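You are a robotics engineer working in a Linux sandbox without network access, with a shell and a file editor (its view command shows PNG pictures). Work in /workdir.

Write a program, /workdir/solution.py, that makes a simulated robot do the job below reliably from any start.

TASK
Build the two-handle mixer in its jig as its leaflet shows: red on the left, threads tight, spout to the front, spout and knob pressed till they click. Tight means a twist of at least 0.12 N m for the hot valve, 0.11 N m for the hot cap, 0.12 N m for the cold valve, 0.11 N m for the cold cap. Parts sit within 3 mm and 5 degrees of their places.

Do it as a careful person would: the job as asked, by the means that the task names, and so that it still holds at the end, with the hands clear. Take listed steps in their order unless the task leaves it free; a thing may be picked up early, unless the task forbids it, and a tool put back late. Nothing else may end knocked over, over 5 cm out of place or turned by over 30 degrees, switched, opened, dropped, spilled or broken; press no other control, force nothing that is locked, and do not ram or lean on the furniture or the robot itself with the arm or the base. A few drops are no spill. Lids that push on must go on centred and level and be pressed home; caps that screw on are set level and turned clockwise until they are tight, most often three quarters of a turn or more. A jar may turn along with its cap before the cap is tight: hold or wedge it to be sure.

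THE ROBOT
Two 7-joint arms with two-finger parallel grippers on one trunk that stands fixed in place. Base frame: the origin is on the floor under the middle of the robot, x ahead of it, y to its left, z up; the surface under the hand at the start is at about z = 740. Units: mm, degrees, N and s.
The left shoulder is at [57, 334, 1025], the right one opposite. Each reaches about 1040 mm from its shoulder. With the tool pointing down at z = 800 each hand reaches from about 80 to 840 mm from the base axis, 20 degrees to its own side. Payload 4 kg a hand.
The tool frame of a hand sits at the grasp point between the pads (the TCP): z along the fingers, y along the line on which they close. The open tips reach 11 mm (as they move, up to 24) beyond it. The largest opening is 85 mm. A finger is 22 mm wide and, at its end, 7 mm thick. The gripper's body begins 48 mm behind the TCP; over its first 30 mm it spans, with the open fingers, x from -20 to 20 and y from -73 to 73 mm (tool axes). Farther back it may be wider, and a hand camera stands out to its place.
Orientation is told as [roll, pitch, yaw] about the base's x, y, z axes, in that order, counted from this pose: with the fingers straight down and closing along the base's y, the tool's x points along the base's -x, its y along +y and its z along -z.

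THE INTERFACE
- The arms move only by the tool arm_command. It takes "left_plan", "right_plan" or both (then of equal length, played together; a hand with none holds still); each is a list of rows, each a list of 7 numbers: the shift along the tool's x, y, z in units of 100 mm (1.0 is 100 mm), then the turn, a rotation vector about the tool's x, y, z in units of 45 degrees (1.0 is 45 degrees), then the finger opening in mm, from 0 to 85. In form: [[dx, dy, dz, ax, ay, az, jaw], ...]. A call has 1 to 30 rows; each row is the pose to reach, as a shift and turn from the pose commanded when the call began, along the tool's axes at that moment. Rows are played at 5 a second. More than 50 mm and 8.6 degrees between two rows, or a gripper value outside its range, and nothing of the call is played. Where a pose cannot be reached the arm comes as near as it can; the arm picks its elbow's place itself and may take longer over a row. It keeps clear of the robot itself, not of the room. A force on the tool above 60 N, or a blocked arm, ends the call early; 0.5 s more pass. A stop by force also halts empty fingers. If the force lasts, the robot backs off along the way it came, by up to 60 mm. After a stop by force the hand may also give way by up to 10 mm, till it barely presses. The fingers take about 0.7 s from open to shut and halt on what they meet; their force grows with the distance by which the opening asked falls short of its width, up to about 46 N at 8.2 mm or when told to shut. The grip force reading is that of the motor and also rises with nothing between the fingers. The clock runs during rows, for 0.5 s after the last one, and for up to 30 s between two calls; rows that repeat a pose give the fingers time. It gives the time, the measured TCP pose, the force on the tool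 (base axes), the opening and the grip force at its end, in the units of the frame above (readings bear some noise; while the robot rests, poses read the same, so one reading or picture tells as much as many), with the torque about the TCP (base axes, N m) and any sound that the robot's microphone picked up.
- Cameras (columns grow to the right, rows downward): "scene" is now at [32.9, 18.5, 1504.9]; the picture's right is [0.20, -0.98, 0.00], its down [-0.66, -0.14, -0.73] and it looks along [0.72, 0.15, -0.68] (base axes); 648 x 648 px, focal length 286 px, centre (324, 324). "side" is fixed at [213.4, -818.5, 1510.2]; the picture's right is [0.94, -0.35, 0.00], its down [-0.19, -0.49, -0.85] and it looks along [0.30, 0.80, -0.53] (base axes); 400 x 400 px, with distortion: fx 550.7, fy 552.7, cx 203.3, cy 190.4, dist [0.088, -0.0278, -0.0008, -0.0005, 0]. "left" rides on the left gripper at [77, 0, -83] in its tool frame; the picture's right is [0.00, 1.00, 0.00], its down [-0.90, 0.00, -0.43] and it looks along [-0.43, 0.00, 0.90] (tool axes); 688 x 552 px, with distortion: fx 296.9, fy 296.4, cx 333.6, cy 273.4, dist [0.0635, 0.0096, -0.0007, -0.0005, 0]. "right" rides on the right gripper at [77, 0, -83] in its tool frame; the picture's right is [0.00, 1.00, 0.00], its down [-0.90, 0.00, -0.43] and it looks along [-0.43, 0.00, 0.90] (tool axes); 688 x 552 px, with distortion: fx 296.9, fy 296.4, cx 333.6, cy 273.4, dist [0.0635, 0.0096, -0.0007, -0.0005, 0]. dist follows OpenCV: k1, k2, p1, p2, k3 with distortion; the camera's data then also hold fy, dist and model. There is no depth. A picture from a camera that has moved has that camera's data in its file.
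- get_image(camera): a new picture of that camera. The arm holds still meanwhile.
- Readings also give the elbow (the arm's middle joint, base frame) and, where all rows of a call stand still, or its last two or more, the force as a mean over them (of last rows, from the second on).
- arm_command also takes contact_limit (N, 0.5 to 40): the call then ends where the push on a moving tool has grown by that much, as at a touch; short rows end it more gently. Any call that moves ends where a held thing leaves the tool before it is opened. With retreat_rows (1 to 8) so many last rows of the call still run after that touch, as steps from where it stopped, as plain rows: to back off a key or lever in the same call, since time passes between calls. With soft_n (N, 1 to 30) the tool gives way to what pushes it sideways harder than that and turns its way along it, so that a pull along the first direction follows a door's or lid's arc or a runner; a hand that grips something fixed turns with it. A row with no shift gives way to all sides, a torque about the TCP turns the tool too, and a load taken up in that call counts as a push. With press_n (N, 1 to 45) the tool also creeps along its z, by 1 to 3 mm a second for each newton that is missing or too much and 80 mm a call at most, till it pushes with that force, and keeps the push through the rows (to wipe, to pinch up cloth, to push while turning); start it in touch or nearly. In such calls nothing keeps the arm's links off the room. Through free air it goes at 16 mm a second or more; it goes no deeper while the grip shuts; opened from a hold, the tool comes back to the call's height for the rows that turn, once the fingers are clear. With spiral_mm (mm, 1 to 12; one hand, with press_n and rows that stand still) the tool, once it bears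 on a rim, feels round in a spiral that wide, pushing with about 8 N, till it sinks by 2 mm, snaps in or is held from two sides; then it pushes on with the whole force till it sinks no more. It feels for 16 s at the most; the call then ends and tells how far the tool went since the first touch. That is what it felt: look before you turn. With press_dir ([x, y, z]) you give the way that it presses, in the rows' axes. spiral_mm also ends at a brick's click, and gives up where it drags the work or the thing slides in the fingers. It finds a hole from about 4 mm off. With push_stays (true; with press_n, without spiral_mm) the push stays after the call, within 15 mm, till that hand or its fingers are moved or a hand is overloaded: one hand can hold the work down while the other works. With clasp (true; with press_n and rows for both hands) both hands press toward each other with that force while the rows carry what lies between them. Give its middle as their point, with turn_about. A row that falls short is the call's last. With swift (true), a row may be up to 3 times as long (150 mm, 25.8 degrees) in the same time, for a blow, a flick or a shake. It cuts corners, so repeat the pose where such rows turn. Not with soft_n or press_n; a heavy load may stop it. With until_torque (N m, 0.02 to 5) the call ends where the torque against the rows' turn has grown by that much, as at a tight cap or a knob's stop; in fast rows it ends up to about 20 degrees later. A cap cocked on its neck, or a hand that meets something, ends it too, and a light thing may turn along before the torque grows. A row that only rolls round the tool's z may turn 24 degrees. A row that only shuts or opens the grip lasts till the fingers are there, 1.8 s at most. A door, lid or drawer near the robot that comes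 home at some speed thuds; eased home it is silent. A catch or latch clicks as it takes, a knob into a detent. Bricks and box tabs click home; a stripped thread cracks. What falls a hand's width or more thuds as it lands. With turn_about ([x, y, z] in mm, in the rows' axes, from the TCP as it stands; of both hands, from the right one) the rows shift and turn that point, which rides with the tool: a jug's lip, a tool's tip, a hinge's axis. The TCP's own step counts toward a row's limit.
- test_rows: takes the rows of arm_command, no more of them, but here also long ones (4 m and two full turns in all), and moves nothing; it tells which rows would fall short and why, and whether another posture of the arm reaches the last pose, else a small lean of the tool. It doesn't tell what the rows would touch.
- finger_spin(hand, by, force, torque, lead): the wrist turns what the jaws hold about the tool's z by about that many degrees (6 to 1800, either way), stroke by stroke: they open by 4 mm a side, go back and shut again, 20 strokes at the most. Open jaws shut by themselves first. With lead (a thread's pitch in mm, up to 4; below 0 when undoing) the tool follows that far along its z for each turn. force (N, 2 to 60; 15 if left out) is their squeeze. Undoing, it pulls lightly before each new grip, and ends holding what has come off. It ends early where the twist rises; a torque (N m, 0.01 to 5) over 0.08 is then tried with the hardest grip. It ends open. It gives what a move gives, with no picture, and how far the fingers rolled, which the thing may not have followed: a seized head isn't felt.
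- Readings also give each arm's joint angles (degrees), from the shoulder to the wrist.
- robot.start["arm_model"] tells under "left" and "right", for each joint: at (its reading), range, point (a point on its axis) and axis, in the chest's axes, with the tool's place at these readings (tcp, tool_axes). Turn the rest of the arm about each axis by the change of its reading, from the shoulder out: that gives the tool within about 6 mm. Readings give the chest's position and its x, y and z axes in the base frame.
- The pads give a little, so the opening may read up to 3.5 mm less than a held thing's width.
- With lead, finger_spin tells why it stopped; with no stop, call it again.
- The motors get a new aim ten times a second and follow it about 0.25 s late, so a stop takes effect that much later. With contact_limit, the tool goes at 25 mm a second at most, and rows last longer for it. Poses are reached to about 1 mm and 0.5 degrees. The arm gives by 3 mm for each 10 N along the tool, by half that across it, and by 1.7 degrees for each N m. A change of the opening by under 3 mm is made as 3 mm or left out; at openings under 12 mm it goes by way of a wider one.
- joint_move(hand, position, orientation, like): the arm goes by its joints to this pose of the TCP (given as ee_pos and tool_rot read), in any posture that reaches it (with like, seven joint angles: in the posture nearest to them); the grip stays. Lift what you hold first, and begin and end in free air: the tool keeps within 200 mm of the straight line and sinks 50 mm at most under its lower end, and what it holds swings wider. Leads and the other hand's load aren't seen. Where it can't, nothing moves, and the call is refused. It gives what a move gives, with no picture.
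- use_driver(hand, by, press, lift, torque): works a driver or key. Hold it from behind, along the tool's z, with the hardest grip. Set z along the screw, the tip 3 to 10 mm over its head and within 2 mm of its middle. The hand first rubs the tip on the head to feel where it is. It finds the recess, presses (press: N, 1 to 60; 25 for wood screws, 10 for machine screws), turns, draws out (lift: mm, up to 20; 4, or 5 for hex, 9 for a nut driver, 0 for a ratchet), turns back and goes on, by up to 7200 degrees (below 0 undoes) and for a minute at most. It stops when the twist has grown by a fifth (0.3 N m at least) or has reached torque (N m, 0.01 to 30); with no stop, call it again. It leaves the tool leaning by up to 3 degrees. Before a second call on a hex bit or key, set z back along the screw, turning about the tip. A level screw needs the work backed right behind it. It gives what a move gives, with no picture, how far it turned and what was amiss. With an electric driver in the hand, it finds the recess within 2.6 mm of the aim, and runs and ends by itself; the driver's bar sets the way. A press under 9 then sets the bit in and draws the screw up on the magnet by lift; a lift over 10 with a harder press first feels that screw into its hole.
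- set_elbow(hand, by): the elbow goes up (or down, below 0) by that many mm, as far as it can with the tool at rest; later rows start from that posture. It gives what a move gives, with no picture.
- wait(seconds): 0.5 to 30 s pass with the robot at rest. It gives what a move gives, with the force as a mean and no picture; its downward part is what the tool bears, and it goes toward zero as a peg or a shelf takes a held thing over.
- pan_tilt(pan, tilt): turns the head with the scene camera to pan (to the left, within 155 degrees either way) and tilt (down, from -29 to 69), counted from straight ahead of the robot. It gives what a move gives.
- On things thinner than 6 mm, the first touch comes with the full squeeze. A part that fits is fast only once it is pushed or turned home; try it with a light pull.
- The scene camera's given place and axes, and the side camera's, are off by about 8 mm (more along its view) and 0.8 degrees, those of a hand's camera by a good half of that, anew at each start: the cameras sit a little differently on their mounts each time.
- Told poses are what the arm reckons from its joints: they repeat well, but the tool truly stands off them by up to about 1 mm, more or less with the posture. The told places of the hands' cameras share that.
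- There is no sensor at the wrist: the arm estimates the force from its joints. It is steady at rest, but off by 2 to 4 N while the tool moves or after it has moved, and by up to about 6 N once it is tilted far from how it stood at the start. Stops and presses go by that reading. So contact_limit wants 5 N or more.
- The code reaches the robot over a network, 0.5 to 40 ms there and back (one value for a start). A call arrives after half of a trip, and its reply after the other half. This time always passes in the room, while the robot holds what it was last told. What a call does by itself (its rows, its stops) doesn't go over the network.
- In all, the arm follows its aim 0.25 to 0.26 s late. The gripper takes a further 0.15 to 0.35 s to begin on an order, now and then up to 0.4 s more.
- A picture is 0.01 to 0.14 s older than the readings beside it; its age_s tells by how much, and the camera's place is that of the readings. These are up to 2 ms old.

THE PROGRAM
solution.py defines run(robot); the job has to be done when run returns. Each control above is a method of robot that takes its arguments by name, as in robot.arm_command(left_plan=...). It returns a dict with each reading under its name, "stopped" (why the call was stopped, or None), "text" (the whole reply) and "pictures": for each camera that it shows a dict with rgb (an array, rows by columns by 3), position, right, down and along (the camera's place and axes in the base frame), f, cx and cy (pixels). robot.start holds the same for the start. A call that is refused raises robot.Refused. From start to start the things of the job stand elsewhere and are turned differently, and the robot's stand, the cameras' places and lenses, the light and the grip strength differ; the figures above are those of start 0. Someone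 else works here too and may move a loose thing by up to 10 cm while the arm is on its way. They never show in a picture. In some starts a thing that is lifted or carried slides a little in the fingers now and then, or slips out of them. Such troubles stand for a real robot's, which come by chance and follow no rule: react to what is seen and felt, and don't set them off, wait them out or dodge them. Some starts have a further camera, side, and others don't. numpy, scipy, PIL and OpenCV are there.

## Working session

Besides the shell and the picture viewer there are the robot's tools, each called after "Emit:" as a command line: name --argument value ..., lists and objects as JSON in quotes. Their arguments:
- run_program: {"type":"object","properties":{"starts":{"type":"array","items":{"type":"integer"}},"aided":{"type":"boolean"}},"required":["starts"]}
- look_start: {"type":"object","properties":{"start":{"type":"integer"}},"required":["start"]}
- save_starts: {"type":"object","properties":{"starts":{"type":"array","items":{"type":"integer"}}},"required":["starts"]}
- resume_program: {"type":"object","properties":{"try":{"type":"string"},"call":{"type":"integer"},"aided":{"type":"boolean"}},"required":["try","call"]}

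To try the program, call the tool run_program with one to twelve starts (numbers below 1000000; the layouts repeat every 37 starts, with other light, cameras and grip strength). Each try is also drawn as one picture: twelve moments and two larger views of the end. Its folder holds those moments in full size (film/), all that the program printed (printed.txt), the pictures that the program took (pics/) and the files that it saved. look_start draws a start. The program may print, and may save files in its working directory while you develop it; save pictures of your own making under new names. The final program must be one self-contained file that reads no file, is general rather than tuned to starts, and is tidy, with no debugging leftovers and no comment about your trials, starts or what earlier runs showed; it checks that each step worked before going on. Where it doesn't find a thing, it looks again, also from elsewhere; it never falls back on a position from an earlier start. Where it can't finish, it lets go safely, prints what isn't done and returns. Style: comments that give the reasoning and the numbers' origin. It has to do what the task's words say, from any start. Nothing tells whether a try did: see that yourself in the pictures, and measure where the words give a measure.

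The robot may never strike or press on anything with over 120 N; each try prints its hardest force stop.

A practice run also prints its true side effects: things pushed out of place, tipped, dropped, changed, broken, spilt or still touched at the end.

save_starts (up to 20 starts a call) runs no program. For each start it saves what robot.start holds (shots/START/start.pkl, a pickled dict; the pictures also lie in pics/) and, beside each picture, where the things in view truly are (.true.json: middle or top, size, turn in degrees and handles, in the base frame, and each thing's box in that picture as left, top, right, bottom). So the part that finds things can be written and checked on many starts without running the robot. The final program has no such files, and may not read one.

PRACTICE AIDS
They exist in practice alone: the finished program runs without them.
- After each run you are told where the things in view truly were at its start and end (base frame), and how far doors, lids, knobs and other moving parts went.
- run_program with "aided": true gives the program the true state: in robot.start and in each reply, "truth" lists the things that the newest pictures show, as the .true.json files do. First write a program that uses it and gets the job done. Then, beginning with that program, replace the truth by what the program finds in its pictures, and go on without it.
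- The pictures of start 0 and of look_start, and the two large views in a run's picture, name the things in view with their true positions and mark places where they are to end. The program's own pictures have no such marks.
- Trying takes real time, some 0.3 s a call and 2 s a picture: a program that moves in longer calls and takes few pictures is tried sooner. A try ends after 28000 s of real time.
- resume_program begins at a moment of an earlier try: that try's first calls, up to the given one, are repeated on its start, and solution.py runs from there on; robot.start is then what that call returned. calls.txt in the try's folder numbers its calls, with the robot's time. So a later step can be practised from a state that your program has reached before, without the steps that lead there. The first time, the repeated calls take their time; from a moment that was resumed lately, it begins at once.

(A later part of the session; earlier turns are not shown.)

```bash
cd /workdir && cat src/g_steps.py zdev.py; sed -n 1,290p src/h_job.py
```

```text
# ------------------------------------------------------------------------------------------
# The leaflet's steps. Heights are those of a part's lower end above the board.
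# ------------------------------------------------------------------------------------------
class Step(NamedTuple):
    name: str
    kind: str
    x: float
    y: float
    home: float          # its height in the end
    entry: float         # the top of what it goes into, onto or past
    proud: float = 0.0   # how far above home it comes to rest before it is screwed or pressed
    pitch: float = 0.0   # of its thread
    clicks: bool = False


ROD_FOOT = 39.5
STEPS = [
    Step("hot valve", "hot valve", 0, PORT_Y, 58, PORT_TOP, 4.5, 1.5),
    Step("cold valve", "cold valve", 0, -PORT_Y, 58, PORT_TOP, 4.5, 1.5),
    Step("hot shroud", "shroud", 0, PORT_Y, PLATE_TOP, 125),
    Step("cold shroud", "shroud", 0, -PORT_Y, PLATE_TOP, 125),
    Step("hot handle", "handle", 0, PORT_Y, 96, 125),
    Step("cold handle", "handle", 0, -PORT_Y, 96, 125),
    Step("hot cap", "hot cap", 0, PORT_Y, 116, 125, 3.1, 1.0),
    Step("cold cap", "cold cap", 0, -PORT_Y, 116, 125, 3.1, 1.0),
    Step("rod", "rod", GUIDE_X, 0, ROD_FOOT, GUIDE_TOP),
    Step("knob", "knob", GUIDE_X, 0, 126, 134.5, 1.5, clicks=True),
    Step("ring", "ring", 0, 0, PLATE_TOP, 112),
    Step("spout", "spout", 0, 0, 59.5, HUB_TOP, 1.5, clicks=True),
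]
HOVER = 10.0  # above the entry
# The rod has play in its guide: it stands upright, or leans about this point by up to 2.5 degrees.
ROD_PIVOT, ROD_LEAN = np.array([GUIDE_X, 0, 51]), 2.5
SPOUT_TOP_GRIP = Grip(18, 18, 101, 125, slant=30, play=16)  # the pads reach into the bend


def seat_berths(step, scene):
    """The seat, in all the turns that the hand may have there. The handles' arms end square to
    the body. The ring may slide down the hub for the last bit, as the fingers have little room."""
    seat = scene.work @ shifted(step.x, step.y, step.home + step.proud)
    turns = {"handle": range(45, 360, 90), "ring": range(0, 360, 5)}.get(step.kind, range(0, 360, 10))
    drops = (0, 6, 12, 18) if step.kind == "ring" else (0,)
    return Berths([frame for drop in drops for frame in spun(raised(seat, drop), turns)],
                  np.repeat(drops, len(turns)) / 10, step.entry + HOVER - step.home - step.proud,
                  -scene.work[:3, 0] if step.kind == "spout" else None)


def free_spots(scene, part):
    """Points on the board with room for the part and the fingers, the handiest first."""
    grid = np.mgrid[-80:121:20, -300:301:20, :1].reshape(3, -1).T
    edge = np.minimum(grid[:, :2] - BOARD_LOW, BOARD_HIGH - grid[:, :2]).min(1)
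    spots = apply(scene.work, grid)
    room = np.minimum(cKDTree(scene.obstacles(part)[:, :2]).query(spots[:, :2])[0], edge + 15)
    cost = (np.maximum(part.shape.radius + 35 - room, 0) * 20 + 2 * grid[:, 0]
            + np.abs(spots[:, 1]))
    return spots[np.argsort(cost)]


def rest_berths(scene, part):
    """Ways to set the part down at a free spot: upright if it stands so, else on its side."""
    spots = free_spots(scene, part)
    other = next(spot for spot in spots if np.linalg.norm(spot - spots[0]) > 120)
    middle = shifted(z=-part.shape.centre[2])
    radius = part.shape.high[1]
    lies = [(shifted(z=radius) @ ON_SIDE @ turned(Z, turn) @ middle, 2) for turn in (0, 180)]
    if part.kind in ("shroud", "handle", "hot cap", "cold cap", "knob", "ring"):
        lies = lies * (part.kind != "handle") + [(UPRIGHT, 0)]
    options = [(shifted(*spot) @ turned(Z, turn) @ lie, cost + extra) for lie, cost in lies
               for spot, extra in ((spots[0], 0), (other, 1)) for turn in range(0, 360, 30)]
    return Berths(*zip(*options), LIFT)


def plan_step(arms, scene, part, step, takers):
    """A plan by which one of the takers brings the part to its seat, and True; or else to where
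    it can be taken better, and False. The plan is None if they can't get at the part."""
    seat = seat_berths(step, scene)
    plan = plan_move(takers, scene, part, seat)
    if plan:
        return plan, True
    rest = rest_berths(scene, part)
    for _ in range(5):
        plan = plan_move(takers, scene, part, rest)
        if not plan:
            break
        if plan_move(arms, scene, part.at(plan.put @ inv(plan.take) @ part.pose), seat):
            return plan, False
        rest.costs = rest.costs + [3 * (angle(frame[:3, 2], plan.put[:3, 2]) < 40)
                                   for frame in rest.frames]
    nearby = Berths(spun(shifted(*free_spots(scene, part)[0]), range(0, 360, 30)), 0, LIFT)
    return plan_move(takers, scene, part, nearby, any_hold(part)), False


def plan_turning(arms, scene, part, grip, start_turns, multiple, most):
    """The arm, its grasp in the part's frame and the longest clockwise stroke that it can make,
    as a multiple of so many degrees. The stroke may begin at any of the start turns."""
    points = scene.obstacles(part)
    points = points[np.linalg.norm(points - part.centre, axis=1) < 250]
    part_points = points[np.linalg.norm(points - part.centre, axis=1) < 40]
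    options = []
    for slant in (0, 5, -5, 10, -10, 15, -15, 20, -20, 30, -30):
        roomy = [(cost + crowding(scene, part_points, part.pose @ grasp, grip, 1), grasp)
                 for cost, grasp in grasps(grip, slant)]
        grasp_cost, grasp = min(roomy, key=lambda pair: pair[0])
        tools = np.array(spun(part.pose, range(0, 360, 10))) @ grasp
        free = np.array([crowding(scene, points, tool, grip, 1) < np.inf for tool in tools])
        for arm in arms:
            efforts = np.array([max(arm.effort(tool), arm.effort(backed_off(tool, APPROACH)))
                                for tool in tools])
            for start in start_turns:
                order = (start // 10 - np.arange(most // 10 + 1)) % 36
                count = np.cumprod((free & (efforts < 1.1))[order]).sum()
                stroke = 10 * (count - 1) // multiple * multiple
                if stroke >= 30:
                    options.append((grasp_cost + efforts[order[:count]].mean() + abs(slant) / 20
                                    + 1.5 * most / stroke, arm, turned(Z, start) @ grasp, stroke))
    if not options:
        raise Trouble(f"the hands can't get at the {part.kind}")
    return min(options, key=lambda option: option[0])[1:]


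def plan_knob_press(arms, scene, knob):
    """The arm, and its pose with a level face of the shut fingers on the knob's top: their ends
    or, where the arm is too short for that, their side."""
    top = apply(knob.pose, knob.shape.high[2] * Z)
    points, boxes, options = scene.obstacles(knob), hand_boxes(0), []
    for arm, side in itertools.product(arms, range(0, 360, 15)):
        tipped = 90 * np.cross(apply(turned(Z, side), X), Z)
        for tool in (backed_off(tool_pose(top, side), tip_reach(0)),
                     tool_pose(top, side, tipped) @ shifted(PAD_HALF_WIDTH, 0, 8 - tip_reach(0))):
            room = max(hand_clearance(tool, boxes, points), 0.1)
            options.append((strain(arm, tool, LIFT) + 4 / room, arm, tool))
    cost, arm, tool = min(options, key=lambda option: option[0])
    if cost > 20:
        raise Trouble("the hands can't get at the knob")
    return arm, tool


def plan_spout_press(arms, scene, spout, poses):
    """The arm and its grasp on the top of the riser, good for the spout at both poses."""
    points, grip, options = scene.obstacles(spout), SPOUT_TOP_GRIP, []
    for slant, flip in itertools.product(range(-20, 21, 5), (0, 180)):
        flipped = ((cost, turned(Z, flip) @ grasp) for cost, grasp in grasps(grip, slant))
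        good = (pair for pair in flipped if spares(spout.at(np.eye(4)), pair[1], grip))
        for (cost, grasp), arm in itertools.product(itertools.islice(good, 1), arms):
            cost += sum(strain(arm, pose @ grasp, 1) + crowding(scene, points, pose @ grasp, grip, 1)
                        for pose in poses)
            options.append((cost + abs(slant) / 10, arm, grasp))
    cost, arm, grasp = min(options, key=lambda option: option[0])
    if cost == np.inf:
        raise Trouble("the hands can't get at the spout")
    return arm, grasp


# ---- development harness (not part of the final file) ----
import pickle as _pk, time as _tm, traceback as _tb, resource as _rs
np.set_printoptions(precision=1, suppress=True, linewidth=200, legacy='1.25')
_run, _print = run, print
def _unpack(fn,upto):
    T=[]; f=open(fn,'rb')
    while len(T)<upto: T.append(_pk.load(f))
    return T
def _decoded(r): return dict(r,pictures={c:dict(p,rgb=cv2.imdecode(p['rgb'],1)) for c,p in r['pictures'].items()})
class _Proxy:
    def __init__(s, robot, tape=None):
        s._r=robot; s.Refused=robot.Refused; s.log=open('log.txt','w'); s.f=open('tape.pkl','wb'); s.n=0; s.old=tape or []
        s.start=_decoded(s.old[0][2]) if s.old else robot.start
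        s.record('start',{},s.start); s.t0=_tm.process_time(); s.now=0; s.w0=_tm.time()
    def record(s,name,kw,r):
        pics={c:dict(p,rgb=cv2.imencode('.png',np.ascontiguousarray(p['rgb']),[cv2.IMWRITE_PNG_COMPRESSION,1])[1]) for c,p in (r.get('pictures') or {}).items()}
        _pk.dump((name,kw,dict(r,pictures=pics)),s.f); s.f.flush(); s.n+=1
    def __getattr__(s, name):
        def call(**kw):
            while s.n<len(s.old) and s.old[s.n][0]=='dev': s.record('dev',s.old[s.n][1],_decoded(s.old[s.n][2]))
            n=s.n
            if n<len(s.old):
                if s.old[n][0]!=name: raise SystemExit(f'tape differs at {n}: {name} / {s.old[n][0]}')
                r=_decoded(s.old[n][2])
            else:
                if s.now>_BUDGET: raise SystemExit('budget')
                r=getattr(s._r,name)(**kw)
            s.now=r.get('time_s',s.now)
            s.record(name,kw,r)
            h=kw.get('hand') or kw.get('camera') or ('left' if 'left_plan' in kw else 'right')
            if h in ('left','right') and h+'_ee_pos' in r:
                notes=[l[:110] for l in r['text'].split('\n') if not l.startswith(('left_','right_','time_s','chest','head pan','stops so')) and 'joints allow' not in l]
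                rows=kw.get(h+'_plan',[]); o={k:v for k,v in kw.items() if not k.endswith('_plan') and k not in('hand','camera','press_dir')}
                s.log.write(f"{n} t{r['time_s']} w{_tm.time()-s.w0:.0f} {h[0].upper()} {name[:5]}{len(rows) or ''} {o or ''} {r[h+'_ee_pos']} {r[h+'_tool_rot']} F{r[h+'_ft_force']} T{r[h+'_torque'][2]} g{r[h+'_finger_gap']} q{[round(q) for q in r[h+'_joint angles']]} e{[round(q) for q in r[h+'_elbow']]} {notes or ''}\n".replace(', ',','))
                if _SPY and 'truth' in r and n>=len(s.old) and rows and 885<r[h+'_ee_pos'][2]<900 and rows[-1][6] in (0,34) and 23<r[h+'_finger_gap']<35.5 and not 25<r[h+'_finger_gap']<33.3:
                    p=s._r.get_image(camera=h); s.record('dev',{'camera':h},p)
                    s.log.write(f"## {[(t['name'][:6],t['centre'][1:],t['yaw']) for t in p['truth'] if t['name'] in ('cross handle','hot valve','cold valve','hot cap','cold cap') and abs(t['centre'][1]-r[h+'_ee_pos'][1])<30]}\n")
            else: s.log.write(f'{n} {name} {r["text"][:300]!r}\n')
            s.log.flush(); return r
        return call
_RESUME=None; _BUDGET=3500; _SPY=False; _DROPS=0.45; _SEED=1
_rng=np.random.default_rng(0); _dropped=set(); _travel=travel
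def travel(arm,scene,goal,load=None):
    if not(load and _DROPS and load.kind+str(len(scene.mounted)) not in _dropped): return _travel(arm,scene,goal,load)
    _dropped.add(load.kind+str(len(scene.mounted)))
    if _rng.random()>_DROPS: return _travel(arm,scene,goal,load)
    def sweep(poses):
        del arm.sweep
        k=int(_rng.integers(1,len(poses)+1)); arm.sweep(poses[:k]); where=arm.pose[:3,3]
        arm.jaw=min(arm.gap+16,85); arm.sweep((poses[k:]+poses[-1:]*3)[:3]); arm.grip(arm.jaw); arm.call('wait',seconds=1.0); arm.grip(0)
        print('DROP',load.kind,k,len(poses),apply(inv(scene.work),where))
        raise Trouble('the part slipped out of the fingers')
    arm.sweep=sweep
    try: _travel(arm,scene,goal,load)
    finally: arm.__dict__.pop('sweep',None)
def run(robot):
    global print,_rng
    P=_Proxy(robot,_unpack(_RESUME[0],_RESUME[1]+1) if _RESUME else None)
    _rng=np.random.default_rng(int(abs(P.start['left_ee_pos'][0])*10)+_SEED)
    def print(*a,**k):
        P.log.write('# '+' '.join(map(str,a))+'\n'); P.log.flush(); lines.append(' '.join(map(str,a)))
    lines=[]
    try: _run(P)
    except BaseException: print(_tb.format_exc())
    _print(lines[-1][-300:] if lines else '', f'| cpu {_tm.process_time()-P.t0:.0f}s {_rs.getrusage(0).ru_maxrss//1024}MB')


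# ------------------------------------------------------------------------------------------
# The job.
# ------------------------------------------------------------------------------------------
ATTEMPTS = 8
# Where the hands look for parts, in the work frame: the first five cover the board.
LOOKOUTS = [(-90, 250), (90, 250), (-110, 0), (-90, -250), (90, -250),
            (110, 0), (-260, 150), (-260, -150), (-100, 450), (-100, -450), (100, 450), (100, -450)]
TWIST = 0.35  # N m: the torque reading wanders by up to 0.3 while the wrist turns


class Job:
    def __init__(self, robot):
        self.readings = dict(robot.start)
        self.arms = [Arm(robot, self.readings, name) for name in ("left", "right")]
        self.scene = None
        self.busy = None      # the arm that isn't parked
        self.load = None      # what it holds, in the tool's frame
        self.origin = None    # the tool's pose and the grip with which that was taken
        self.last_seen = {}   # where each kind of part went missing
        self.turned = {}      # how far each threaded part has been turned
        self.fast = set()     # the parts that are tight or have clicked
        self.done = []

    # Getting about.
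    def go(self, arm, tool):
        if self.busy is not arm:
            self.park()
        self.busy = arm
        travel(arm, self.scene, tool, self.load)

    def park(self):
        """The arm's posture depends on the way it came: its elbow drifts outward over time, and a
        hand that has leant far may come back with its wrist bent the wrong way round."""
        arm, self.busy = self.busy, None
        if not arm:
            return
        try:
            travel(arm, self.scene, arm.parking)
            if arm.reading("elbow")[2] > 1400 and not arm.contorted:
                return
        except Trouble:  # a move by the joints may sink 50 mm, so it begins over everything
            arm.play(arm.way(arm.aim, arm.within_reach(raised(arm.aim, HIGHEST_WAY - arm.aim[2, 3]))))
        print("unwind", arm.name)  # DEV
        arm.unwind()

    def look_at(self, point, distance, count, arms=None, subject=None):
        views = []
        stops = viewpoints(arms or self.arms, self.scene, point, distance, count, subject)
        for arm, tool in sorted(stops, key=lambda stop: stop[0].roll(stop[1])):
            if self.busy is not arm:
                self.park()
            arm.jaw = OPEN
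            self.go(arm, tool)
            views.append(arm.look())
        return views

    def look_closely(self, thing, arms=None):
        return self.look_at(thing.centre, 45 + thing.shape.radius, 2, arms, thing)

    # Finding things.
    def survey(self):
        """Find the board with the head, then calibrate each hand's camera on it and look for
        the parts."""
        for arm in self.arms:
            arm.move(arm.parking)
            arm.rest_posture = arm.reading("joint angles")
        for pan, nod in ((0, 42), (20, 36), (-20, 36), (0, 55)):
            self.arms[0].call("pan_tilt", pan=pan, tilt=nod)
            work = find_board(View(self.arms[0].call("get_image", camera="scene")["pictures"]["scene"]))
            if work is None:
                continue
            self.scene = scene = Scene(work)
            views = []
            for arm in self.arms:
                own = self.look_at(apply(scene.work, PORT_TOP * Z), 130, 5, [arm])
                for x, y in LOOKOUTS[:5]:
                    if (y + 1) * arm.side > 0:
                        own += self.look_at(apply(scene.work, (x, y, 0)), 200, 2, [arm])
                fit = calibrate(arm, scene, own)
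                print("calibrated", arm.name, round(fit, 2), scene.work[:3, 3])  # DEV
                if fit < 0.45:  # a true fit gives 0.55 or more
                    break
                views += own
            else:
                search(self.missing(), scene, views)
                print("missing", self.missing())  # DEV
                return
            self.park()
        raise Trouble("the board wasn't found")

    def missing(self):
        kinds = [step.kind for step in STEPS if step.name not in self.scene.mounted]
        for thing in self.scene.loose:
            kinds.remove(thing.kind)
        return kinds

    def lose(self, part, point):
        self.scene.loose = [thing for thing in self.scene.loose if thing.tag is not part.tag]
        self.last_seen[part.kind] = point

    def find(self, step):
        """The part for the step. One that isn't known is sought where it was last, then all over."""
        scene, views = self.scene, []
        last = self.last_seen.get(step.kind, scene.work[:3, 3]) * [1, 1, 0] + scene.work[2, 3] * Z
        places = sorted(apply(scene.work, np.c_[LOOKOUTS, np.zeros(len(LOOKOUTS))]),
                        key=lambda place: np.linalg.norm(place - last))
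        for place, count in [(last, 3)] + [(place, 2) for place in places]:
            if step.kind not in self.missing():
                break
            views += self.look_at(place, 190, count)
            for thing in list(scene.loose):
                near = views_of(thing.sample, views, scene.things(thing), 3)
                if len(near) > 1 and likeness(refine(thing, near), near, scene.things()) < LIKELY / 2:
                    self.lose(thing, thing.centre)
            self.seek_on_seat(step, views)
            if step.name in scene.mounted:
                return None
            search(self.missing(), scene, views)
        parts = [thing for thing in scene.loose if thing.kind == step.kind]
        if not parts:
            raise Trouble(f"the {step.name} wasn't found")
        seat = apply(scene.work, (step.x, step.y, step.home))
        return min(parts, key=lambda part: np.linalg.norm((part.centre - seat)[:2]))

    def seated(self, step):
        """The step's mounted part, in the base frame."""
        return self.scene.placed(self.scene.mounted[step.name])[0]

    def on_seat(self, step, views, heights):
        """The step's part fitted over its seat from these heights above home, how far above home
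        it is, and its likeness."""
        scene, others = self.scene, self.scene.things()
        part = self.seated(step) if step.name in scene.mounted else Thing(step.kind, None)
        leans = [np.eye(4)]
        if step.kind in ("rod", "knob"):
            leans += [turned_about(ROD_PIVOT, apply(turned(Z, side), X), ROD_LEAN)
                      for side in range(0, 360, 45)]
        poses = [scene.work @ lean @ shifted(step.x, step.y, step.home + height) @ spin
                 for lean in leans for height in heights
                 for spin in spins(step.kind, PERIOD.get(step.kind, 0))]
        poses.sort(key=lambda pose: -agreement(part.at(pose), views, others))
        play = 0.5 if step.kind in ("rod", "knob", "spout") else 0.1
        part = best_fit(part, poses[:4], views, others, spread=(play, play, 2, 2 * play, 2 * play, 5))
        return part, part.pose[2, 3] - scene.work[2, 3] - step.home, likeness(part, views, others)

    def seek_on_seat(self, step, views):
        """A part that was let go over its seat may have got there, or be stuck on the way."""
        seat = Thing(step.kind, self.scene.work @ shifted(step.x, step.y, step.home))
        views = views_of(seat.sample[seat.sample[:, 2] > seat.centre[2]], views, [], 3)
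        if len(views) > 1:
            part, height, score = self.on_seat(step, views, np.arange(0, step.entry - step.home + 3, 3))
            if score > 1.2 * LIKELY and height < step.proud + 2:
                self.mount(step, part)
            elif score > 1.2 * LIKELY:
                self.scene.loose.append(part)

    def mount(self, step, part):
        """Note the part as sitting on its seat. Only rod, knob and spout have play to lean."""
        seen = inv(self.scene.work) @ part.pose
        height = step.home + step.proud * (step.name not in self.fast)
        pose = shifted(step.x, step.y, height) @ turned(Z, heading(seen[:3, 0]))
        if step.kind in ("rod", "knob"):
            top = apply(seen, part.shape.high[2] * Z)
            lean = turned_about(ROD_PIVOT, rotation_vector(swing(Z, top - ROD_PIVOT)))
            pose = lean @ pose
            if step.kind == "knob":
                self.scene.mounted["rod"].pose = lean @ shifted(step.x, step.y, ROD_FOOT)
        elif step.kind == "spout":
            pose = raised(seen, height - seen[2, 3])
        self.scene.mounted[step.name] = part.at(pose)

    def measure(self, step, views=None):
        """Refit a mounted part, from near by if the views leave a doubt. Returns how far above
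        home it is."""
        for views in (views, None):
            views = views or self.look_closely(self.seated(step))
            track(self.scene, views)
            part, height, score = self.on_seat(step, views, {0, step.proud})
            print("measure", step.name, round(height, 1), round(score, 2), "off", apply(inv(self.scene.work), part.centre)[:2] - (step.x, step.y), "yaw", round(heading(part.pose[:3, 0]), 1), self.scene.work[:2, 3])  # DEV
            if score > 0.7 * LIKELY and height < step.proud + 2.5:
                self.mount(step, part)
                return height
        del self.scene.mounted[step.name]
        self.lose(part, part.centre)
        raise Trouble(f"the {step.name} isn't on its seat")

    # Carrying.
    def bring(self, step, part):
        """Take the part to its seat, or to where it can be taken better."""
        scene = self.scene
        plan, _ = plan_step(self.arms, scene, part, step, self.arms)
        views = self.look_closely(part, plan and [plan.arm])
        self.last_seen[part.kind] = part.centre
        part = relocate(part, scene, views)
        if not part:
            raise Trouble(f"the {step.name} isn't where it was")
        arm = self.busy
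        plan, direct = plan_step(self.arms, scene, part, step, [arm])
        if not plan:
            raise Trouble(f"the hands can't get at the {step.name}")
        print("plan", step.name, direct, arm.name, round(plan.cost, 1), part.centre, round(tilt(part.pose)), "lean", round(angle((plan.take @ plan.grasp)[:3, 2], -Z)), round(angle((plan.put @ plan.grasp)[:3, 2], -Z)))  # DEV
        goal = self.pick(part, plan, views)
        if direct:
            self.insert(step, plan, goal)
        else:
            self.set_down(arm, plan.put @ plan.grasp, plan.grip)

    @staticmethod
    def reach_in(arm, tool):
        """The last of the way to a grasp. A touch just short of it is the table under the tips."""
        arm.move(backed_off(tool, 22))
        short = arm.feel(tool)
        if short > 3.5:
            raise Trouble("something is in the fingers' way")
        if short > 1.2:
            arm.move(backed_off(arm.aim, 1))

    @staticmethod
    def grasp(arm, grip, name, jaw=0):
        arm.grip(jaw)
        if not grip.narrow - 3.5 < arm.gap < grip.wide + 2:  # the pads give by up to 3.5 mm
            raise Trouble(f"the {name} isn't between the fingers")

    def let_go(self, arm, grip):
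        """Open well clear of the part, as far as its neighbours allow, and back away."""
        points = self.scene.obstacles()

        def roomy(boxes):
            return floor_clearance(self.scene, arm.pose, boxes) > 2 and all(
                hand_clearance(backed_off(arm.pose, back), boxes[:4], points) > 5
                for back in (0, 15, 30, APPROACH))

        openings = [grip.wide + more for more in (24, 18, 13) if roomy(hand_boxes(grip.wide + more))]
        arm.grip(max(openings + [grip.wide + grip.play]))
        arm.move(backed_off(arm.aim, APPROACH), 15)

    def pick(self, part, plan, views):
        """Take the part and lift it. Returns the pose that the plan is to give it."""
        scene, arm, grip = self.scene, plan.arm, plan.grip
        arm.jaw = grip.wide + grip.play
        self.go(arm, backed_off(plan.take @ plan.grasp, APPROACH))
        view, others = arm.look(), scene.things(part)
        seen = settled(refine(part, views + [view], others, (2, 2, 2, 2, 2, 2), (3, 2, 1.5)))
        fit = agreement(refine(seen, [view], others, (0.3,) * 6, (3, 2)), [view], others)
        print("  before", round(fit, 2), seen.centre - part.centre)  # DEV
        self.lose(part, part.centre)
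        if fit < 0.12:  # bare board gives about 0.05
            raise Trouble(f"the {part.kind} has been moved")
        tool = seen.pose @ inv(part.pose) @ plan.take @ plan.grasp
        self.reach_in(arm, tool)
        self.grasp(arm, grip, part.kind)
        x, _, z = (inv(arm.pose) @ tool)[:3, 3]
        held = inv(plan.take @ plan.grasp) @ part.pose
        if part.kind == "handle":  # its arms centre it on the pads
            x = 0
        if grip is VALVE_GRIP:  # the pads turn the hexagon to their liking
            held = inv(plan.grasp) @ turned(Z, 30 if arm.gap < 24 else 0)
        self.load, self.origin = part.at(shifted(x, 0, z) @ held), (tool, grip)
        arm.move(raised(arm.aim, LIFT), 12)
        return plan.put @ plan.grasp @ held

    def sight_load(self, arm, view):
        """Refit the held part. Between the pads it can only slide down and swing."""
        part, others = self.load.at(arm.pose @ self.load.pose), self.scene.things()
        closing = arm.pose[:3, 1]
        axes = turned(Z, heading(closing) - 90)
        poses = [turned_about(arm.pose[:3, 3], closing, swung) @ raised(part.pose, -slid)
                 for slid in (0, 3, 6) for swung in (0, -3, 3)]
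        poses.sort(key=lambda pose: -agreement(part.at(pose), [view], others))
        spread = (0.1, 0.1, 1, 0.1, 1, 0.5 if part.kind == "spout" else 0.01)
        fits = [best_fit(part, starts, [view], others, spread=spread, axes=axes)
                for starts in ([part.pose], poses[:2])]
        scores = [agreement(fit, [view], others) for fit in fits]
        slid = int(scores[1] > 1.15 * scores[0])  # one picture tells little along its line of sight
        print("  in hand", np.array(scores) * 100, slid, apply(inv(axes), fits[slid].pose[:3, 3] - part.pose[:3, 3]), rotation_vector(inv(axes) @ fits[slid].pose @ inv(part.pose) @ axes))  # DEV
        if scores[slid] > 0.4:  # a poorer fit errs more than the grasp does
            part = fits[slid]
            self.load = part.at(inv(arm.pose) @ part.pose)
        return part

    @staticmethod
    def lower(arm, tool, near=3.5, round_by=4):
        """Feel down to this pose or a little beyond, and round the rim if that is in the way.
        Returns whether the tool ends near the pose."""
        at_rest = arm.push
        short = arm.feel(raised(tool, -2)) - 2
        print("  lower", round(short, 1))  # DEV
        if short > near:
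```

```bash
cd /workdir && sed -n 291,600p src/h_job.py
```

```text
            arm.spiral(round_by)
            arm.ease(at_rest)
            short = arm.feel(raised(arm.aim, tool[2, 3] - 2 - arm.aim[2, 3])) - 2
            print("  spiral", round(short, 1), arm.pose[:3, 3] - tool[:3, 3])  # DEV
        arm.ease(at_rest)
        return short <= near

    def insert(self, step, plan, goal):
        """Lower the held part onto its seat, let go, and look that it is there."""
        scene, arm = self.scene, plan.arm
        goal, as_taken = inv(scene.work) @ goal, self.load.pose
        depth = step.entry - goal[2, 3]
        near = np.clip(depth - 13, 3.5, 16)  # a part that is 13 mm on slides the rest by itself
        for again in (False, True):
            self.go(arm, raised(scene.work @ goal, depth + HOVER) @ inv(self.load.pose))
            view = arm.look()
            track(scene, [view], [self.sight_load(arm, view)])
            seat = scene.work @ goal
            # The knob is aimed at the leaning rod's tip. If it misses, it drags the rod along;
            # circled round the guide's axis, more widely than the rod can lean, it finds the tip.
            if step.kind == "knob" and not again:
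                tip = apply(scene.work @ scene.mounted["rod"].pose, SHAPES["rod"].high[2] * Z)
                seat = shifted(*(tip - seat[:3, 3])[:2]) @ seat
            tool = seat @ inv(self.load.pose)
            arm.move(raised(tool, depth + 6))
            # The picture may err about a slide in the fingers, so the hand has to get as low as
            # it would without one.
            slid = max((tool @ as_taken)[2, 3] - seat[2, 3], 0)
            if self.lower(arm, raised(tool, -slid), near, 7 if step.kind == "knob" else 4):
                break
            arm.move(raised(arm.aim, tool[2, 3] + depth + HOVER - arm.aim[2, 3]), 12)
        else:
            raise Trouble(f"the {step.name} won't go in")
        part, self.load = self.load, None
        self.mount(step, part.at(scene.work @ shifted(step.x, step.y, step.home)
                                 @ turned(Z, heading(goal[:3, 0]))))
        self.let_go(arm, plan.grip)
        self.measure(step, None if step.kind in ("rod", "spout") else [arm.look()])

    def set_down(self, arm, tool, grip):
        self.go(arm, raised(tool, LIFT))
        self.lower(arm, tool, 7)
        part, self.load = self.load, None
        self.last_seen[part.kind] = apply(arm.pose, part.centre)
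        self.let_go(arm, grip)

    def recover(self):
        """Leave the hand empty and in free air. A part that it still holds goes back to where it
        was taken or, failing that, straight down."""
        arm = self.busy
        if self.load and arm.gap > 2.5:
            with suppress(Trouble):
                arm.move(arm.within_reach(raised(arm.aim, 20)), 10)
                return self.set_down(arm, *self.origin)
        if self.load and arm.gap > 2.5:
            with suppress(Trouble):
                arm.feel(raised(arm.aim, TABLE_TOP - arm.aim[2, 3]))
        if self.load:
            self.last_seen[self.load.kind], self.load = arm.pose[:3, 3], None
        if arm:
            with suppress(Trouble):
                arm.grip(max(arm.jaw, arm.gap + 14))
                arm.move(arm.within_reach(backed_off(arm.aim, APPROACH)), 10)
            if arm.contorted:
                with suppress(Trouble):
                    self.park()

    # Making parts fast.
    def screw(self, step):
        """Turn the part clockwise, stroke by stroke, till the thread's end stops it."""
        scene, grip = self.scene, GRIPS[step.kind][0]
        part = scene.mounted[step.name]
        hexagon = grip is VALVE_GRIP
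        home = shifted(step.x, step.y, step.home) @ turned(Z, heading(part.pose[:3, 0]))
        arm, grasp, stroke = plan_turning(
            self.arms, scene, part.at(scene.work @ home), grip,
            range(30, 360, 60) if hexagon else range(0, 360, 20), 60 if hexagon else 10, 300)
        print("screw", step.name, arm.name, stroke, round(angle(grasp[:3, 2], -Z)))  # DEV
        opening, length = grip.wide + grip.play, 360 * step.proud / step.pitch
        total, stops = self.turned.get(step.name, 0), []
        most = max(total, length) + 360

        def tool(turn, total):
            height = max(1 - total / length, 0) * step.proud
            return raised(scene.work @ home, height) @ turned(Z, -turn) @ grasp

        def between(start, end):
            return np.linspace(start, end, int(abs(end - start) / ROW_TURN) + 2)[1:]

        def twist(start, end, **options):
            """Returns how far into the stroke the hand got, and whether the torque stopped it."""
            stopped = arm.play([tool(turn, total + turn) for turn in between(start, end)], **options)
            if stopped and "torque" not in stopped:
                raise Trouble(f"the {arm.name} arm stopped: {stopped}")
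            across = (inv(scene.work @ home) @ arm.pose @ inv(grasp))[:3, 0]
            print("  stroke", round(total + wrap(-heading(across) - stroke / 2) + stroke / 2), "stopped" if stopped else "", arm.gap)  # DEV
            return wrap(-heading(across) - stroke / 2) + stroke / 2, bool(stopped)

        def valve_stroke():
            """A tight valve's corners pry the fingers apart, which takes 0.22 N m or more: a
            squeeze of 20 N on 11 mm. Near the thread's end the hand goes in short bits, lest the
            pads jump a corner."""
            self.grasp(arm, grip, step.name, grip.narrow - 5)
            width, made, stopped, free_run = arm.gap, 0, False, length - 20 - total
            while made < stroke - 3 and arm.gap < width + 1:
                width = min(width, arm.gap)
                if made < free_run - 10 and not stopped:
                    made, stopped = twist(made, min(free_run, stroke), until_torque=TWIST)
                else:
                    made, stopped = twist(made, min(made + 10, stroke))
            return made, arm.gap >= width + 1

        def cap_stroke():
            """The joints' friction may end a turn too, but not three times in a row."""
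            self.grasp(arm, grip, step.name)
            made = 0
            while made < stroke - 5:
                made, stopped = twist(made, stroke, until_torque=TWIST)
                stops.extend([total + made] * stopped)
                if len(stops) > 2 and stops[-1] - stops[-3] < 70:
                    return made, True
            return made, False

        def next_stroke(made):
            arm.grip(opening)
            arm.follow([tool(turn, total) for turn in between(made, 0)])

        arm.jaw = opening
        self.go(arm, backed_off(tool(0, total), APPROACH))
        track(scene, [arm.look()])
        self.reach_in(arm, tool(0, total))
        while True:
            made, tight = valve_stroke() if hexagon else cap_stroke()
            total = self.turned[step.name] = total + made
            if tight or total > most:
                break
            next_stroke(made)
        if tight and not hexagon:
            # A stopped hand swings back a little and may undo the cap or the valve under it, so
            # the last turn runs its course. The pads slip at about 0.3 N m: well over what is
            # asked, and too little to harm a thread.
            next_stroke(made)
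            self.grasp(arm, grip, step.name)
            twist(0, 30)
        arm.grip(opening)
        arm.move(backed_off(arm.aim, APPROACH), 15)
        # If the stop didn't come where the thread ends, the part's height has to tell.
        if not (tight and abs(total - length) < 120) and self.measure(step) > 1.2:
            raise Trouble(f"the {step.name} isn't tight")
        self.fast.add(step.name)
        self.mount(step, self.seated(step))

    def click(self, step, arm):
        """Press harder and harder till the click is heard. Small steps of force let pads that
        begin to slip go only a few millimetres."""
        at_rest, point = arm.push, apply(arm.pose, tip_reach(arm.gap) * Z)
        for force in range(12, 46, 3):
            stopped = arm.press(force, point)
            sunk = point[2] - apply(arm.pose, tip_reach(arm.gap) * Z)[2]
            print("  press", force, arm.reading("ft_force"), apply(arm.pose, tip_reach(arm.gap) * Z) - point, self.readings.get("clicked"))  # DEV
            if self.readings["clicked"]:
                self.fast.add(step.name)
            if self.readings["clicked"] or stopped or sunk > 5:
                break
        arm.ease(at_rest)

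    def press_knob(self, step):
        """The knob clicks only while it is straight on the rod, and a push on its top cocks it
        unless the pushing face is level. So the pads hold it; they pass on 23 to 31 N. If that
        is too little, the flat of the shut fingers takes over."""
        self.hold_knob(step)
        if step.name not in self.fast:
            arm, tool = plan_knob_press(self.arms, self.scene, self.seated(step))
            arm.jaw = 0
            self.go(arm, raised(tool, 25))
            arm.move(raised(tool, 8))
            arm.feel(raised(tool, -3))
            self.click(step, arm)
            arm.move(raised(arm.aim, LIFT), 15)
            self.measure(step)

    def hold_knob(self, step):
        """Take the knob, stand the rod upright by it, and press it if it hasn't clicked yet."""
        knob = self.seated(step)
        upright = turned_about(apply(self.scene.work, ROD_PIVOT),
                               rotation_vector(swing(knob.pose[:3, 2], Z)))
        plan = plan_move(self.arms, self.scene, knob,
                         Berths(spun(upright @ knob.pose, range(0, 360, 10)), 0, 1))
        if not plan:
            return
        arm, grip, tool = plan.arm, plan.grip, plan.take @ plan.grasp
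        print("hold knob", arm.name, round(plan.cost, 1), round(tilt(knob.pose), 1), "lean", round(angle(tool[:3, 2], -Z)))  # DEV
        arm.jaw = grip.wide + grip.play
        self.go(arm, backed_off(tool, APPROACH))
        self.reach_in(arm, tool)
        self.grasp(arm, grip, step.name)
        arm.move(upright @ tool, 2)
        self.mount(step, knob.at(upright @ knob.pose))
        if step.name not in self.fast:
            self.click(step, arm)
        self.let_go(arm, grip)
        self.measure(step)

    def stand_up_rod(self, step):
        for _ in range(3):
            if tilt(self.seated(step).pose) > ROD_LEAN / 2:
                self.hold_knob(step)

    def press_spout(self, step):
        """Held from above at the start of its bend, the spout follows the hand's turn and is
        pressed along its axis. It is turned to the front first: once home it is stiff."""
        scene, spout, grip = self.scene, self.seated(step), SPOUT_TOP_GRIP
        height = step.home + step.proud * (step.name not in self.fast)
        front = scene.work @ shifted(step.x, step.y, height) @ turned(Z, 180)
        off = self.swivel(step)
        arm, grasp = plan_spout_press(self.arms, scene, spout, (front, front @ turned(Z, off)))
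        print("spout", arm.name, round(off), round(angle(grasp[:3, 2], -Z)))  # DEV
        arm.jaw = grip.wide + grip.play
        tool = front @ turned(Z, off) @ grasp
        self.go(arm, backed_off(tool, APPROACH))
        self.reach_in(arm, tool)
        self.grasp(arm, grip, step.name)
        arm.follow([front @ turned(Z, turn) @ grasp
                    for turn in np.linspace(off, 0, int(abs(off) / 5) + 2)[1:]])
        self.mount(step, spout.at(front))
        if step.name not in self.fast:
            self.click(step, arm)
        self.let_go(arm, grip)
        self.measure(step)

    def swivel(self, step):
        """How far the mounted part is turned from pointing to the front."""
        return wrap(heading(self.scene.mounted[step.name].pose[:3, 0]) - 180, PERIOD[step.kind])

    def check_square(self, step):
        """A handle may turn a little as it settles; once seated it turns only with its valve, so
        one that is askew has to come off again."""
        if abs(self.swivel(step)) > 3.5:
            self.measure(step)
        if abs(self.swivel(step)) > 4.5:
            self.scene.loose.append(self.seated(step))
            del self.scene.mounted[step.name]
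            raise Trouble(f"the {step.name} is askew")

    def install(self, step):
        self.readings["clicked"] = False
        for attempt in range(ATTEMPTS):
            try:
                part = step.name not in self.scene.mounted and self.find(step)
                if part:
                    self.bring(step, part)
                if step.name not in self.scene.mounted:
                    continue
                if step.pitch:
                    self.screw(step)
                if step.kind == "handle" and attempt < 3:
                    self.check_square(step)
                if step.clicks and step.name not in self.fast:
                    (self.press_knob if step.kind == "knob" else self.press_spout)(step)
                    if step.name not in self.fast:
                        raise Trouble(f"the {step.name} didn't click")
                if step.kind == "knob":
                    self.stand_up_rod(step)
                if step.kind == "spout" and abs(self.swivel(step)) > 3:
                    self.press_spout(step)
                    raise Trouble("the spout didn't point to the front")
                self.done.append(step.name)
                return
            except Trouble as trouble:
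                print(f"{step.name}: {trouble}")
                self.recover()
        raise Trouble(f"gave up on the {step.name}")

    def inspect(self):
        """A last look at all that shows of the mixer; the valves are under their shrouds."""
        views = self.look_at(apply(self.scene.work, 110 * Z), 130, 4)
        for step in STEPS[2:]:
            try:
                self.measure(step, views)
                if step.kind == "knob":  # the spout's click may have toppled the rod
                    self.stand_up_rod(step)
            except Trouble as trouble:
                print(f"{step.name}: {trouble}")
                self.recover()
            if step.name not in self.scene.mounted:
                self.done.remove(step.name)


def run(robot):
    job = Job(robot)
    try:
        job.survey()
        for step in STEPS:
            job.install(step)
        job.inspect()
    except Exception as trouble:  # whatever it is, the hands are to let go
        print(__import__("traceback").format_exc())  # DEV
        print(f"Stopped: {trouble}.")
        job.recover()
    with suppress(Trouble):
        job.park()
    left = [step.name for step in STEPS if step.name not in job.done]
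    print(f"Not done: {', '.join(left)}." if left else "The mixer is built.")
```

```bash
cd /workdir && for s in 3 4 5 6 10 15 17 21 32; do echo "== $s"; grep '^#' runs/030_start$s/log.txt | grep "DROP\|: \|plan \|built\|Not done" | grep -v "File\|raise" | sed 's/  */ /g' | cut -c3-110 | awk '{printf "%s | ", $0}' | sed 's/the part slipped out of the fingers/slip/g; s/plan [a-z]* [a-z]* True \(left\|right\) [0-9.]* //g' | cut -c1-2300; echo; done | sed 's/\.[0-9]\b//g' | cut -c1-1500
```

```text
== 3
[544 65. 761] 90 lean 10 80 | DROP hot valve 5 19 [-95 27 125] | hot valve: slip | [557 30 760] 90 lean 10 80 | [584 -89 785] 0 lean 5 5 | [519 282 767. ] 24 lean 23 5 | [ 585. -164 769] 0 lean 5 5 | [663 174 760] 0 lean 0 0 | DROP handle 13 17 [ 3 68 165] | hot handle: slip | [573 42 760] 0 lean 15 15 | [691 -76 760] 0 lean 15 15 | DROP handle 1 8 [ 36 -131. 89] | cold handle: slip | [736 -31 760] 0 lean 10 10 | [615 370 758] 0 lean 0 0 | DROP hot cap 2 23 [-34 320 112] | hot cap: slip | [620. 368. 758] 0 lean 0 0 | [ 585 -239 757] 0 lean 5 5 | plan rod True right 1 [780. -99 798] 1 lean 16 15 | plan knob True right 3 [ 680 -209 759] 0 lean 15 15 | DROP knob 10 17 [ 29 -143 162] | knob: slip | plan knob True right 6 [680 -86 758] 93 lean 43 50 | plan ring True left 5 [754 341 758] 0 lean 10 10 | plan spout True left 3 [790 235 830] 3 lean 40 40 | DROP spout 18 20 [ -4 -7 259. ] | spout: slip | plan spout False left 5 [636 109 763] 93 lean 20 20 | spout: slip | plan spout False left 5 [645 115 761] 92 lean 20 20 | spout: something is in the fingers' way | spout: the spout isn't where it was | plan spout False left 7 [643 115 762] 95 lean 20 20 | spout: something is in the fingers' way | spout: the hands can't get at the spout | spout: the hands can't get at the spout | plan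 spout False left 5 [645. 115 761] 92 lean 20 20 | spout: something is in the fingers' way | Stopped: gave up on the spout. | Not done: spout. | 

== 4
[591 92 761] 90 lean 20 70 | DROP hot valve 12 18 [-27 73 123] | hot valve: slip | [573 117 761] 90 lean 51 40 | [ 585 -140 785] 0 lean 0 0 | [506 234 764] 14 lean 13 5 | DROP shroud 11 14 [-35 98 185] | hot shroud: slip | [869 -71 763. ] 86 lean 46 40 | hot shroud: the shroud isn't between the fingers | hot shroud: the hot shroud isn't where it was | hot shroud: the hot shroud isn't where it was | hot shroud: the hot shroud isn't where it was | hot shroud: the hands can't get at the hot shroud | hot shroud: the hot shroud isn't where it was | hot shroud: the hot shroud isn't where it was | Stopped: gave up on the hot shroud. | Not done: hot shroud, cold shroud, hot handle, cold handle, hot cap, cold cap, rod, knob, ring, spout. | 

== 5
[582 16 762] 90 lean 20 70 | [635. -89 785] 0 lean 10 10 | DROP cold valve 3 15 [ -59 -135. 124. ] | cold valve: slip | plan cold valve False right 7 [716 -65 763. ] 89 lean 23 10 | [618 13. 761] 90 lean 10 80 | [601 293 769] 0 lean 5 5 | DROP shroud 4 22 [-99 243 176] | hot shroud: slip | [611 271 770] 0 lean 5 5 | [ 635 -164 770] 0 lean 15 15 | [725 209 761] 0 lean 5 5 | DROP handle 3 9 [ 24 161. 141] | hot handle: slip | [706 235 761] 0 lean 5 5 | [ 725 -109 760] 0 lean 10 10 | [571 355 753] 36 lean 26 10 | [ 635 -239 758] 0 lean 10 10 | DROP cold cap 7 13 [ -40 -196 147] | cold cap: slip | [ 669 -101 759] 0 lean 10 10 | cold cap: a call was refused: row 1 steps farther than a row can; nothing moved | plan rod True right 2 [829 -99 799] 0 lean 30 30 | plan knob False right 4 [ 749. -185 758] 90 lean 10 0 | plan knob True right 5 [ 619 -169 758] 90 lean 30 60 | plan ring True left 5 [734.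 388 758] 0 lean 10 10 | DROP ring 21 27 [ 5 68 182. ] | ring: slip | ring: the ring isn't where it was | ring: the hands can't get at the ring | ring: the hands can't get at the ring | plan ring False right 6 [905 -69. 755] 31 lean 39 70 | ring: the ring has been moved | ring: the ring isn't where it was | ring: the hands can't get at the ring | plan ring False right 4 [903 5 772] 91 lean 40 40 | ring: the ring isn't between the fingers | Stopped: gave up on the ring. | Not done: ring, spout. | 

== 6
[523. -83 760] 91 lean 15 80 | [ 534 -190 784] 0 lean 0 0 | [503 180 770] 0 lean 0 0 | DROP shroud 20 29 [-31 111 175] | hot shroud: slip | [592. 93 769] 95 lean 27 70 | [ 534 -265 769] 0 lean 0 0 | [615 135 760] 0 lean 0 0 | [ 607 -250 760] 0 lean 0 0 | cold handle: the cold handle is askew | [ 600 -101 855] 0 lean 0 0 | [576 299. 753] 37 lean 27 10 | DROP hot cap 7 22 [-19 293 136] | hot cap: slip | plan hot cap False left 8 [567 171 757] 180 lean 30 60 | hot cap: the left arm stopped: out of reach | [523 30 761] 89 lean 10 90 | [ 533 -341. 756] 0 lean 0 0 | DROP cold cap 19 22 [-10 -88 157] | cold cap: slip | [ 409 -232 750] 90 lean 30 60 | plan rod True right 1 [ 728 -201 797] 2 lean 4 5 | plan knob True right 2 [ 628 -310 758] 0 lean 0 0 | DROP knob 6 12 [ 30 -172 148] | knob: slip | plan knob True right 3 [ 629 -171 758] 0 lean 5 5 | knob: the knob isn't on its seat | knob: the knob isn't where it was | knob: the knob isn't where it was | knob: the knob isn't where it was | knob: the knob isn't where it was | knob: the knob isn't where it was | knob: the knob isn't where it was | Stopped: gave up on the knob. | Not done: knob, ring, spout. | 

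== 10
[648 403 760] 90 lean 20 70 | DROP hot valve 4 30 [ -0 291 124] | hot valve: slip | [661 300 766] 79 lean 19 60 | [584 -39 784] 0 lean 0 0 | DROP cold valve 18 26 [-19 -78 121] | cold valve: slip | [593 -8. 763] 83 lean 23 60 | [555 375 769] 0 lean 0 0 | [ 584 -114 769] 0 lean 10 10 | [673 260 760] 0 lean 0 0 | [674 -59 760] 0 lean 5 5 | [536 292 757] 0 lean 0 0 | [ 584 -189 757] 0 lean 10 10 | plan rod True right 1 [779 -48 799] 2 lean 21 20 | DROP rod 7 7 [ 30 -4 171] | rod: slip | plan knob True right 7 [ 685 -146 757] 90 lean 10 80 | plan ring True left 5 [710 393 758] 0 lean 10 10 | plan spout True left 3 [788 286 831] 3 lean 41 40 | DROP spout 9 21 [ 92 101 260] | spout: slip | spout: the spout wasn't found | spout: the spout wasn't found | spout: the spout wasn't found | spout: the spout wasn't found | 

== 15
[556 49 751] 90 lean 10 90 | DROP hot valve 16 23 [-62 40 117] | hot valve: slip | [550 41 751] 89 lean 14 80 | [635 -89 784] 0 lean 10 10 | [561 243 764] 16 lean 19 5 | DROP shroud 3 22 [-144 192 138] | hot shroud: slip | [ 635 -164 769] 0 lean 20 20 | plan cold shroud False left 5 [473 292 759. ] 180 lean 50 40 | DROP shroud 9 22 [-172 142 66. ] | cold shroud: slip | plan cold shroud False left 5 [540 158 759] 180 lean 50 40 | [627 17 769] 98 lean 21 90 | [725 209 759] 0 lean 5 5 | DROP handle 14 18 [ 4 77 167] | hot handle: slip | [ 738 -120 760] 0 lean 15 15 | cold handle: the cold handle isn't where it was | [732 208 761. ] 13 lean 2 15 | cold handle: the cold handle won't go in | [738 199 759] 0 lean 10 10 | [665 314 757] 0 lean 5 5 | [ 635 -239 758] 0 lean 10 10 | DROP cold cap 11 13 [ -15 -100. 157] | cold cap: slip | plan cold cap False left 8 [552 -54 747] 180 lean 20 70 | [620 9. 761] 94 lean 54 40 | cold cap: the cold cap won't go in | [621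 9 761] 92 lean 10 90 | plan rod True right 2 [829 -99 798] 1 lean 30 30 | plan knob True right 3 [ 730 -209 760] 0 lean 20 20 | plan ring True left 6 [800 373 757] 0 lean 10 10 | plan spout True left 3 [840 235 831] 3 lean 41 40 | The mixer is built. | 

== 17
[623 136 761] 90 lean 14 80 | [636. -89. 785] 0 lean 10 10 | [562 290 765] 16 lean 18 5 | [ 635 -164 769] 0 lean 15 15 | [738 246. 761] 0 lean 5 5 | [ 726 -109 760] 0 lean 10 10 | cold handle: the cold handle is askew | [700 0 857] 0 lean 10 10 | [678 354. 757] 0 lean 5 5 | [ 636 -240 757] 0 lean 10 10 | DROP cold cap 3 13 [ -63 -294 124] | cold cap: slip | [ 645 -198 757] 0 lean 10 10 | plan rod True right 1 [ 831. -102 800] 1 lean 30 30 | DROP rod 3 11 [ 102 -124 156. ] | rod: slip | rod: the hands can't get at the rod | rod: the hands can't get at the rod | rod: the hands can't get at the rod | rod: the hands can't get at the rod | rod: the hands can't get at the rod | rod: the hands can't get at the rod | rod: the hands can't get at the rod | Stopped: gave up on the rod. | Not done: rod, knob, ring, spout. | 

== 21
[507 47 750] 91 lean 10 90 | [586 -90 783] 0 lean 5 5 | cold valve: slip | DROP cold valve 1 1 [ -63 -142 77] | [586 -89 784] 0 lean 5 5 | [625 304 769] 0 lean 0 0 | DROP shroud 21 28 [ -7 104. 175] | hot shroud: slip | plan hot shroud False left 5 [652 160 770] 180 lean 40 50 | [574 -13 769] 98 lean 13 90 | [ 586 -165 769] 0 lean 5 5 | DROP shroud 8 14 [ -35 -143 175] | cold shroud: slip | [632. -60 769. ] 0 lean 15 15 | [675. 209 760] 0 lean 0 0 | [ 676 -109 759] 0 lean 5 5 | cold handle: the cold handle isn't on its seat | [651. -1 859] 0 lean 5 5 | cold handle: the cold handle isn't on its seat | [650 -1 859] 0 lean 5 5 | [521 331 752] 37 lean 22 15 | DROP hot cap 11 16 [-53. 141 143] | hot cap: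 slip | [619 170 758. ] 0 lean 0 0 | [ 586 -240 757] 0 lean 5 5 | plan rod True right 1 [ 782 -100 799] 1 lean 20 20 | plan knob True right 7 [ 662 -207 757] 89 lean 9 80 | plan ring True left 5 [743 382 758] 0 lean 5 5 | plan spout True left 3 [790. 234 830] 3 lean 40 40 | The mixer is built. | 

== 32
[573 165 752] 84 lean 20 80 | [ 635 -140 785] 0 lean 5 5 | DROP cold valve 8 14 [-30 -92 121] | cold valve: slip | [ 683 -132 761] 90 lean 14 80 | hot shroud: the hot shroud isn't where it was | [709 251 768] 0 lean 10 10 | [ 635 -214 770] 0 lean 10 10 | [725 159 759] 0 lean 5 5 | [ 733 -196 760] 0 lean 5 5 | DROP handle 11 15 [ 7 -96 167] | cold handle: slip | [617 40 760] 0 lean 15 15 | [558 246. 747] 0 lean 10 10 | DROP hot cap 12 12 [ -2 53 162] | hot cap: slip | [ 634 -289 758] 0 lean 10 10 | DROP cold cap 1 12 [ -65 -293 82] | cold cap: slip | [ 636 -289 758] 0 lean 10 10 | plan rod True right 1 [ 829 -150 798] 0 lean 20 20 | DROP rod 7 7 [ 31. -4 173] | rod: slip | plan knob True right 6 [ 744 -279 758] 90 lean 50 40 | plan ring True left 6 [714 365 747] 0 lean 10 10 | DROP ring 16 26 [ 4 164 171] | ring: slip | plan ring True left 7 [704 129 757] 0 lean 10 10 | plan spout True left 3 [840 186. 831] 3 lean 41 40 | DROP spout 5 17 [130 146. 259] | spout: slip | spout: the spout wasn't found | spout: the spout wasn't found | spout: the spout wasn't found | spout: the spout wasn't found | spout: the spout wasn't found | 
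```

```bash
cd /workdir && ls runs | tr '\n' ' '; echo; for r in runs/0[12]*; do n=$(grep -c "left the tool" $r/log.txt 2>/dev/null); [ "$n" != "0" ] && { echo "$r: $n  $(grep -A3 'left the tool' $r/log.txt | grep '^# ' | grep slipped | cut -d: -f1 | tr '\n' ' ')"; }; done; grep -c "left the tool" runs/030*/log.txt
```

```text
003_start0 004_start0 005_start0 005_start2 006_start0 007_start0 008_start0 009_start0 010_start0 011_start0 012_start0 013_start0 014_start1 014_start11 014_start12 014_start16 014_start18 014_start19 014_start2 014_start3 014_start6 014_start8 015_start0 016_start0 017_start0 018_start1 018_start11 018_start13 018_start25 018_start26 018_start3 018_start32 018_start5 018_start6 018_start7 019_start0 020_start0 020_start1 020_start11 020_start13 020_start20 020_start25 020_start26 020_start3 020_start32 020_start5 020_start6 020_start7 021_start11 021_start14 021_start20 021_start25 021_start3 021_start32 021_start5 021_start6 021_start9 022_start13 022_start14 022_start20 022_start25 022_start3 022_start32 022_start5 022_start6 022_start9 023_start9 024_start9 025_start9 026_start9 027_start9 028_start9 029_start9 030_start10 030_start15 030_start17 030_start21 030_start3 030_start32 030_start4 030_start5 030_start6 
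runs/010_start0:   
runs/011_start0:   
runs/012_start0:   
runs/013_start0:   
runs/015_start0:   
runs/016_start0:   
runs/020_start1: 1  # hot valve 
runs/021_start20: 2  # cold handle # hot cap 
runs/021_start6: 1  # ring 
runs/021_start9: 3  # hot shroud # hot shroud # hot shroud 
runs/022_start13: 2  # hot cap # ring 
runs/022_start14: 1  # hot valve 
runs/022_start20: 3  # cold valve # ring # spout 
runs/023_start9:   
runs/024_start9:   
runs/025_start9:   
runs/026_start9:   
runs/027_start9:   
runs/028_start9:   
runs/029_start9:   
runs/030_start10/log.txt:0
runs/030_start15/log.txt:0
runs/030_start17/log.txt:0
runs/030_start21/log.txt:1
runs/030_start3/log.txt:1
runs/030_start32/log.txt:0
runs/030_start4/log.txt:0
runs/030_start5/log.txt:0
runs/030_start6/log.txt:0grep: runs/010_start0/log.txt: No such file or directory
grep: runs/011_start0/log.txt: No such file or directory
grep: runs/012_start0/log.txt: No such file or directory
grep: runs/013_start0/log.txt: No such file or directory
grep: runs/015_start0/log.txt: No such file or directory
grep: runs/016_start0/log.txt: No such file or directory
grep: runs/023_start9/log.txt: No such file or directory
grep: runs/024_start9/log.txt: No such file or directory
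grep: runs/025_start9/log.txt: No such file or directory
grep: runs/026_start9/log.txt: No such file or directory
grep: runs/027_start9/log.txt: No such file or directory
grep: runs/028_start9/log.txt: No such file or directory
grep: runs/029_start9/log.txt: No such file or directory
```

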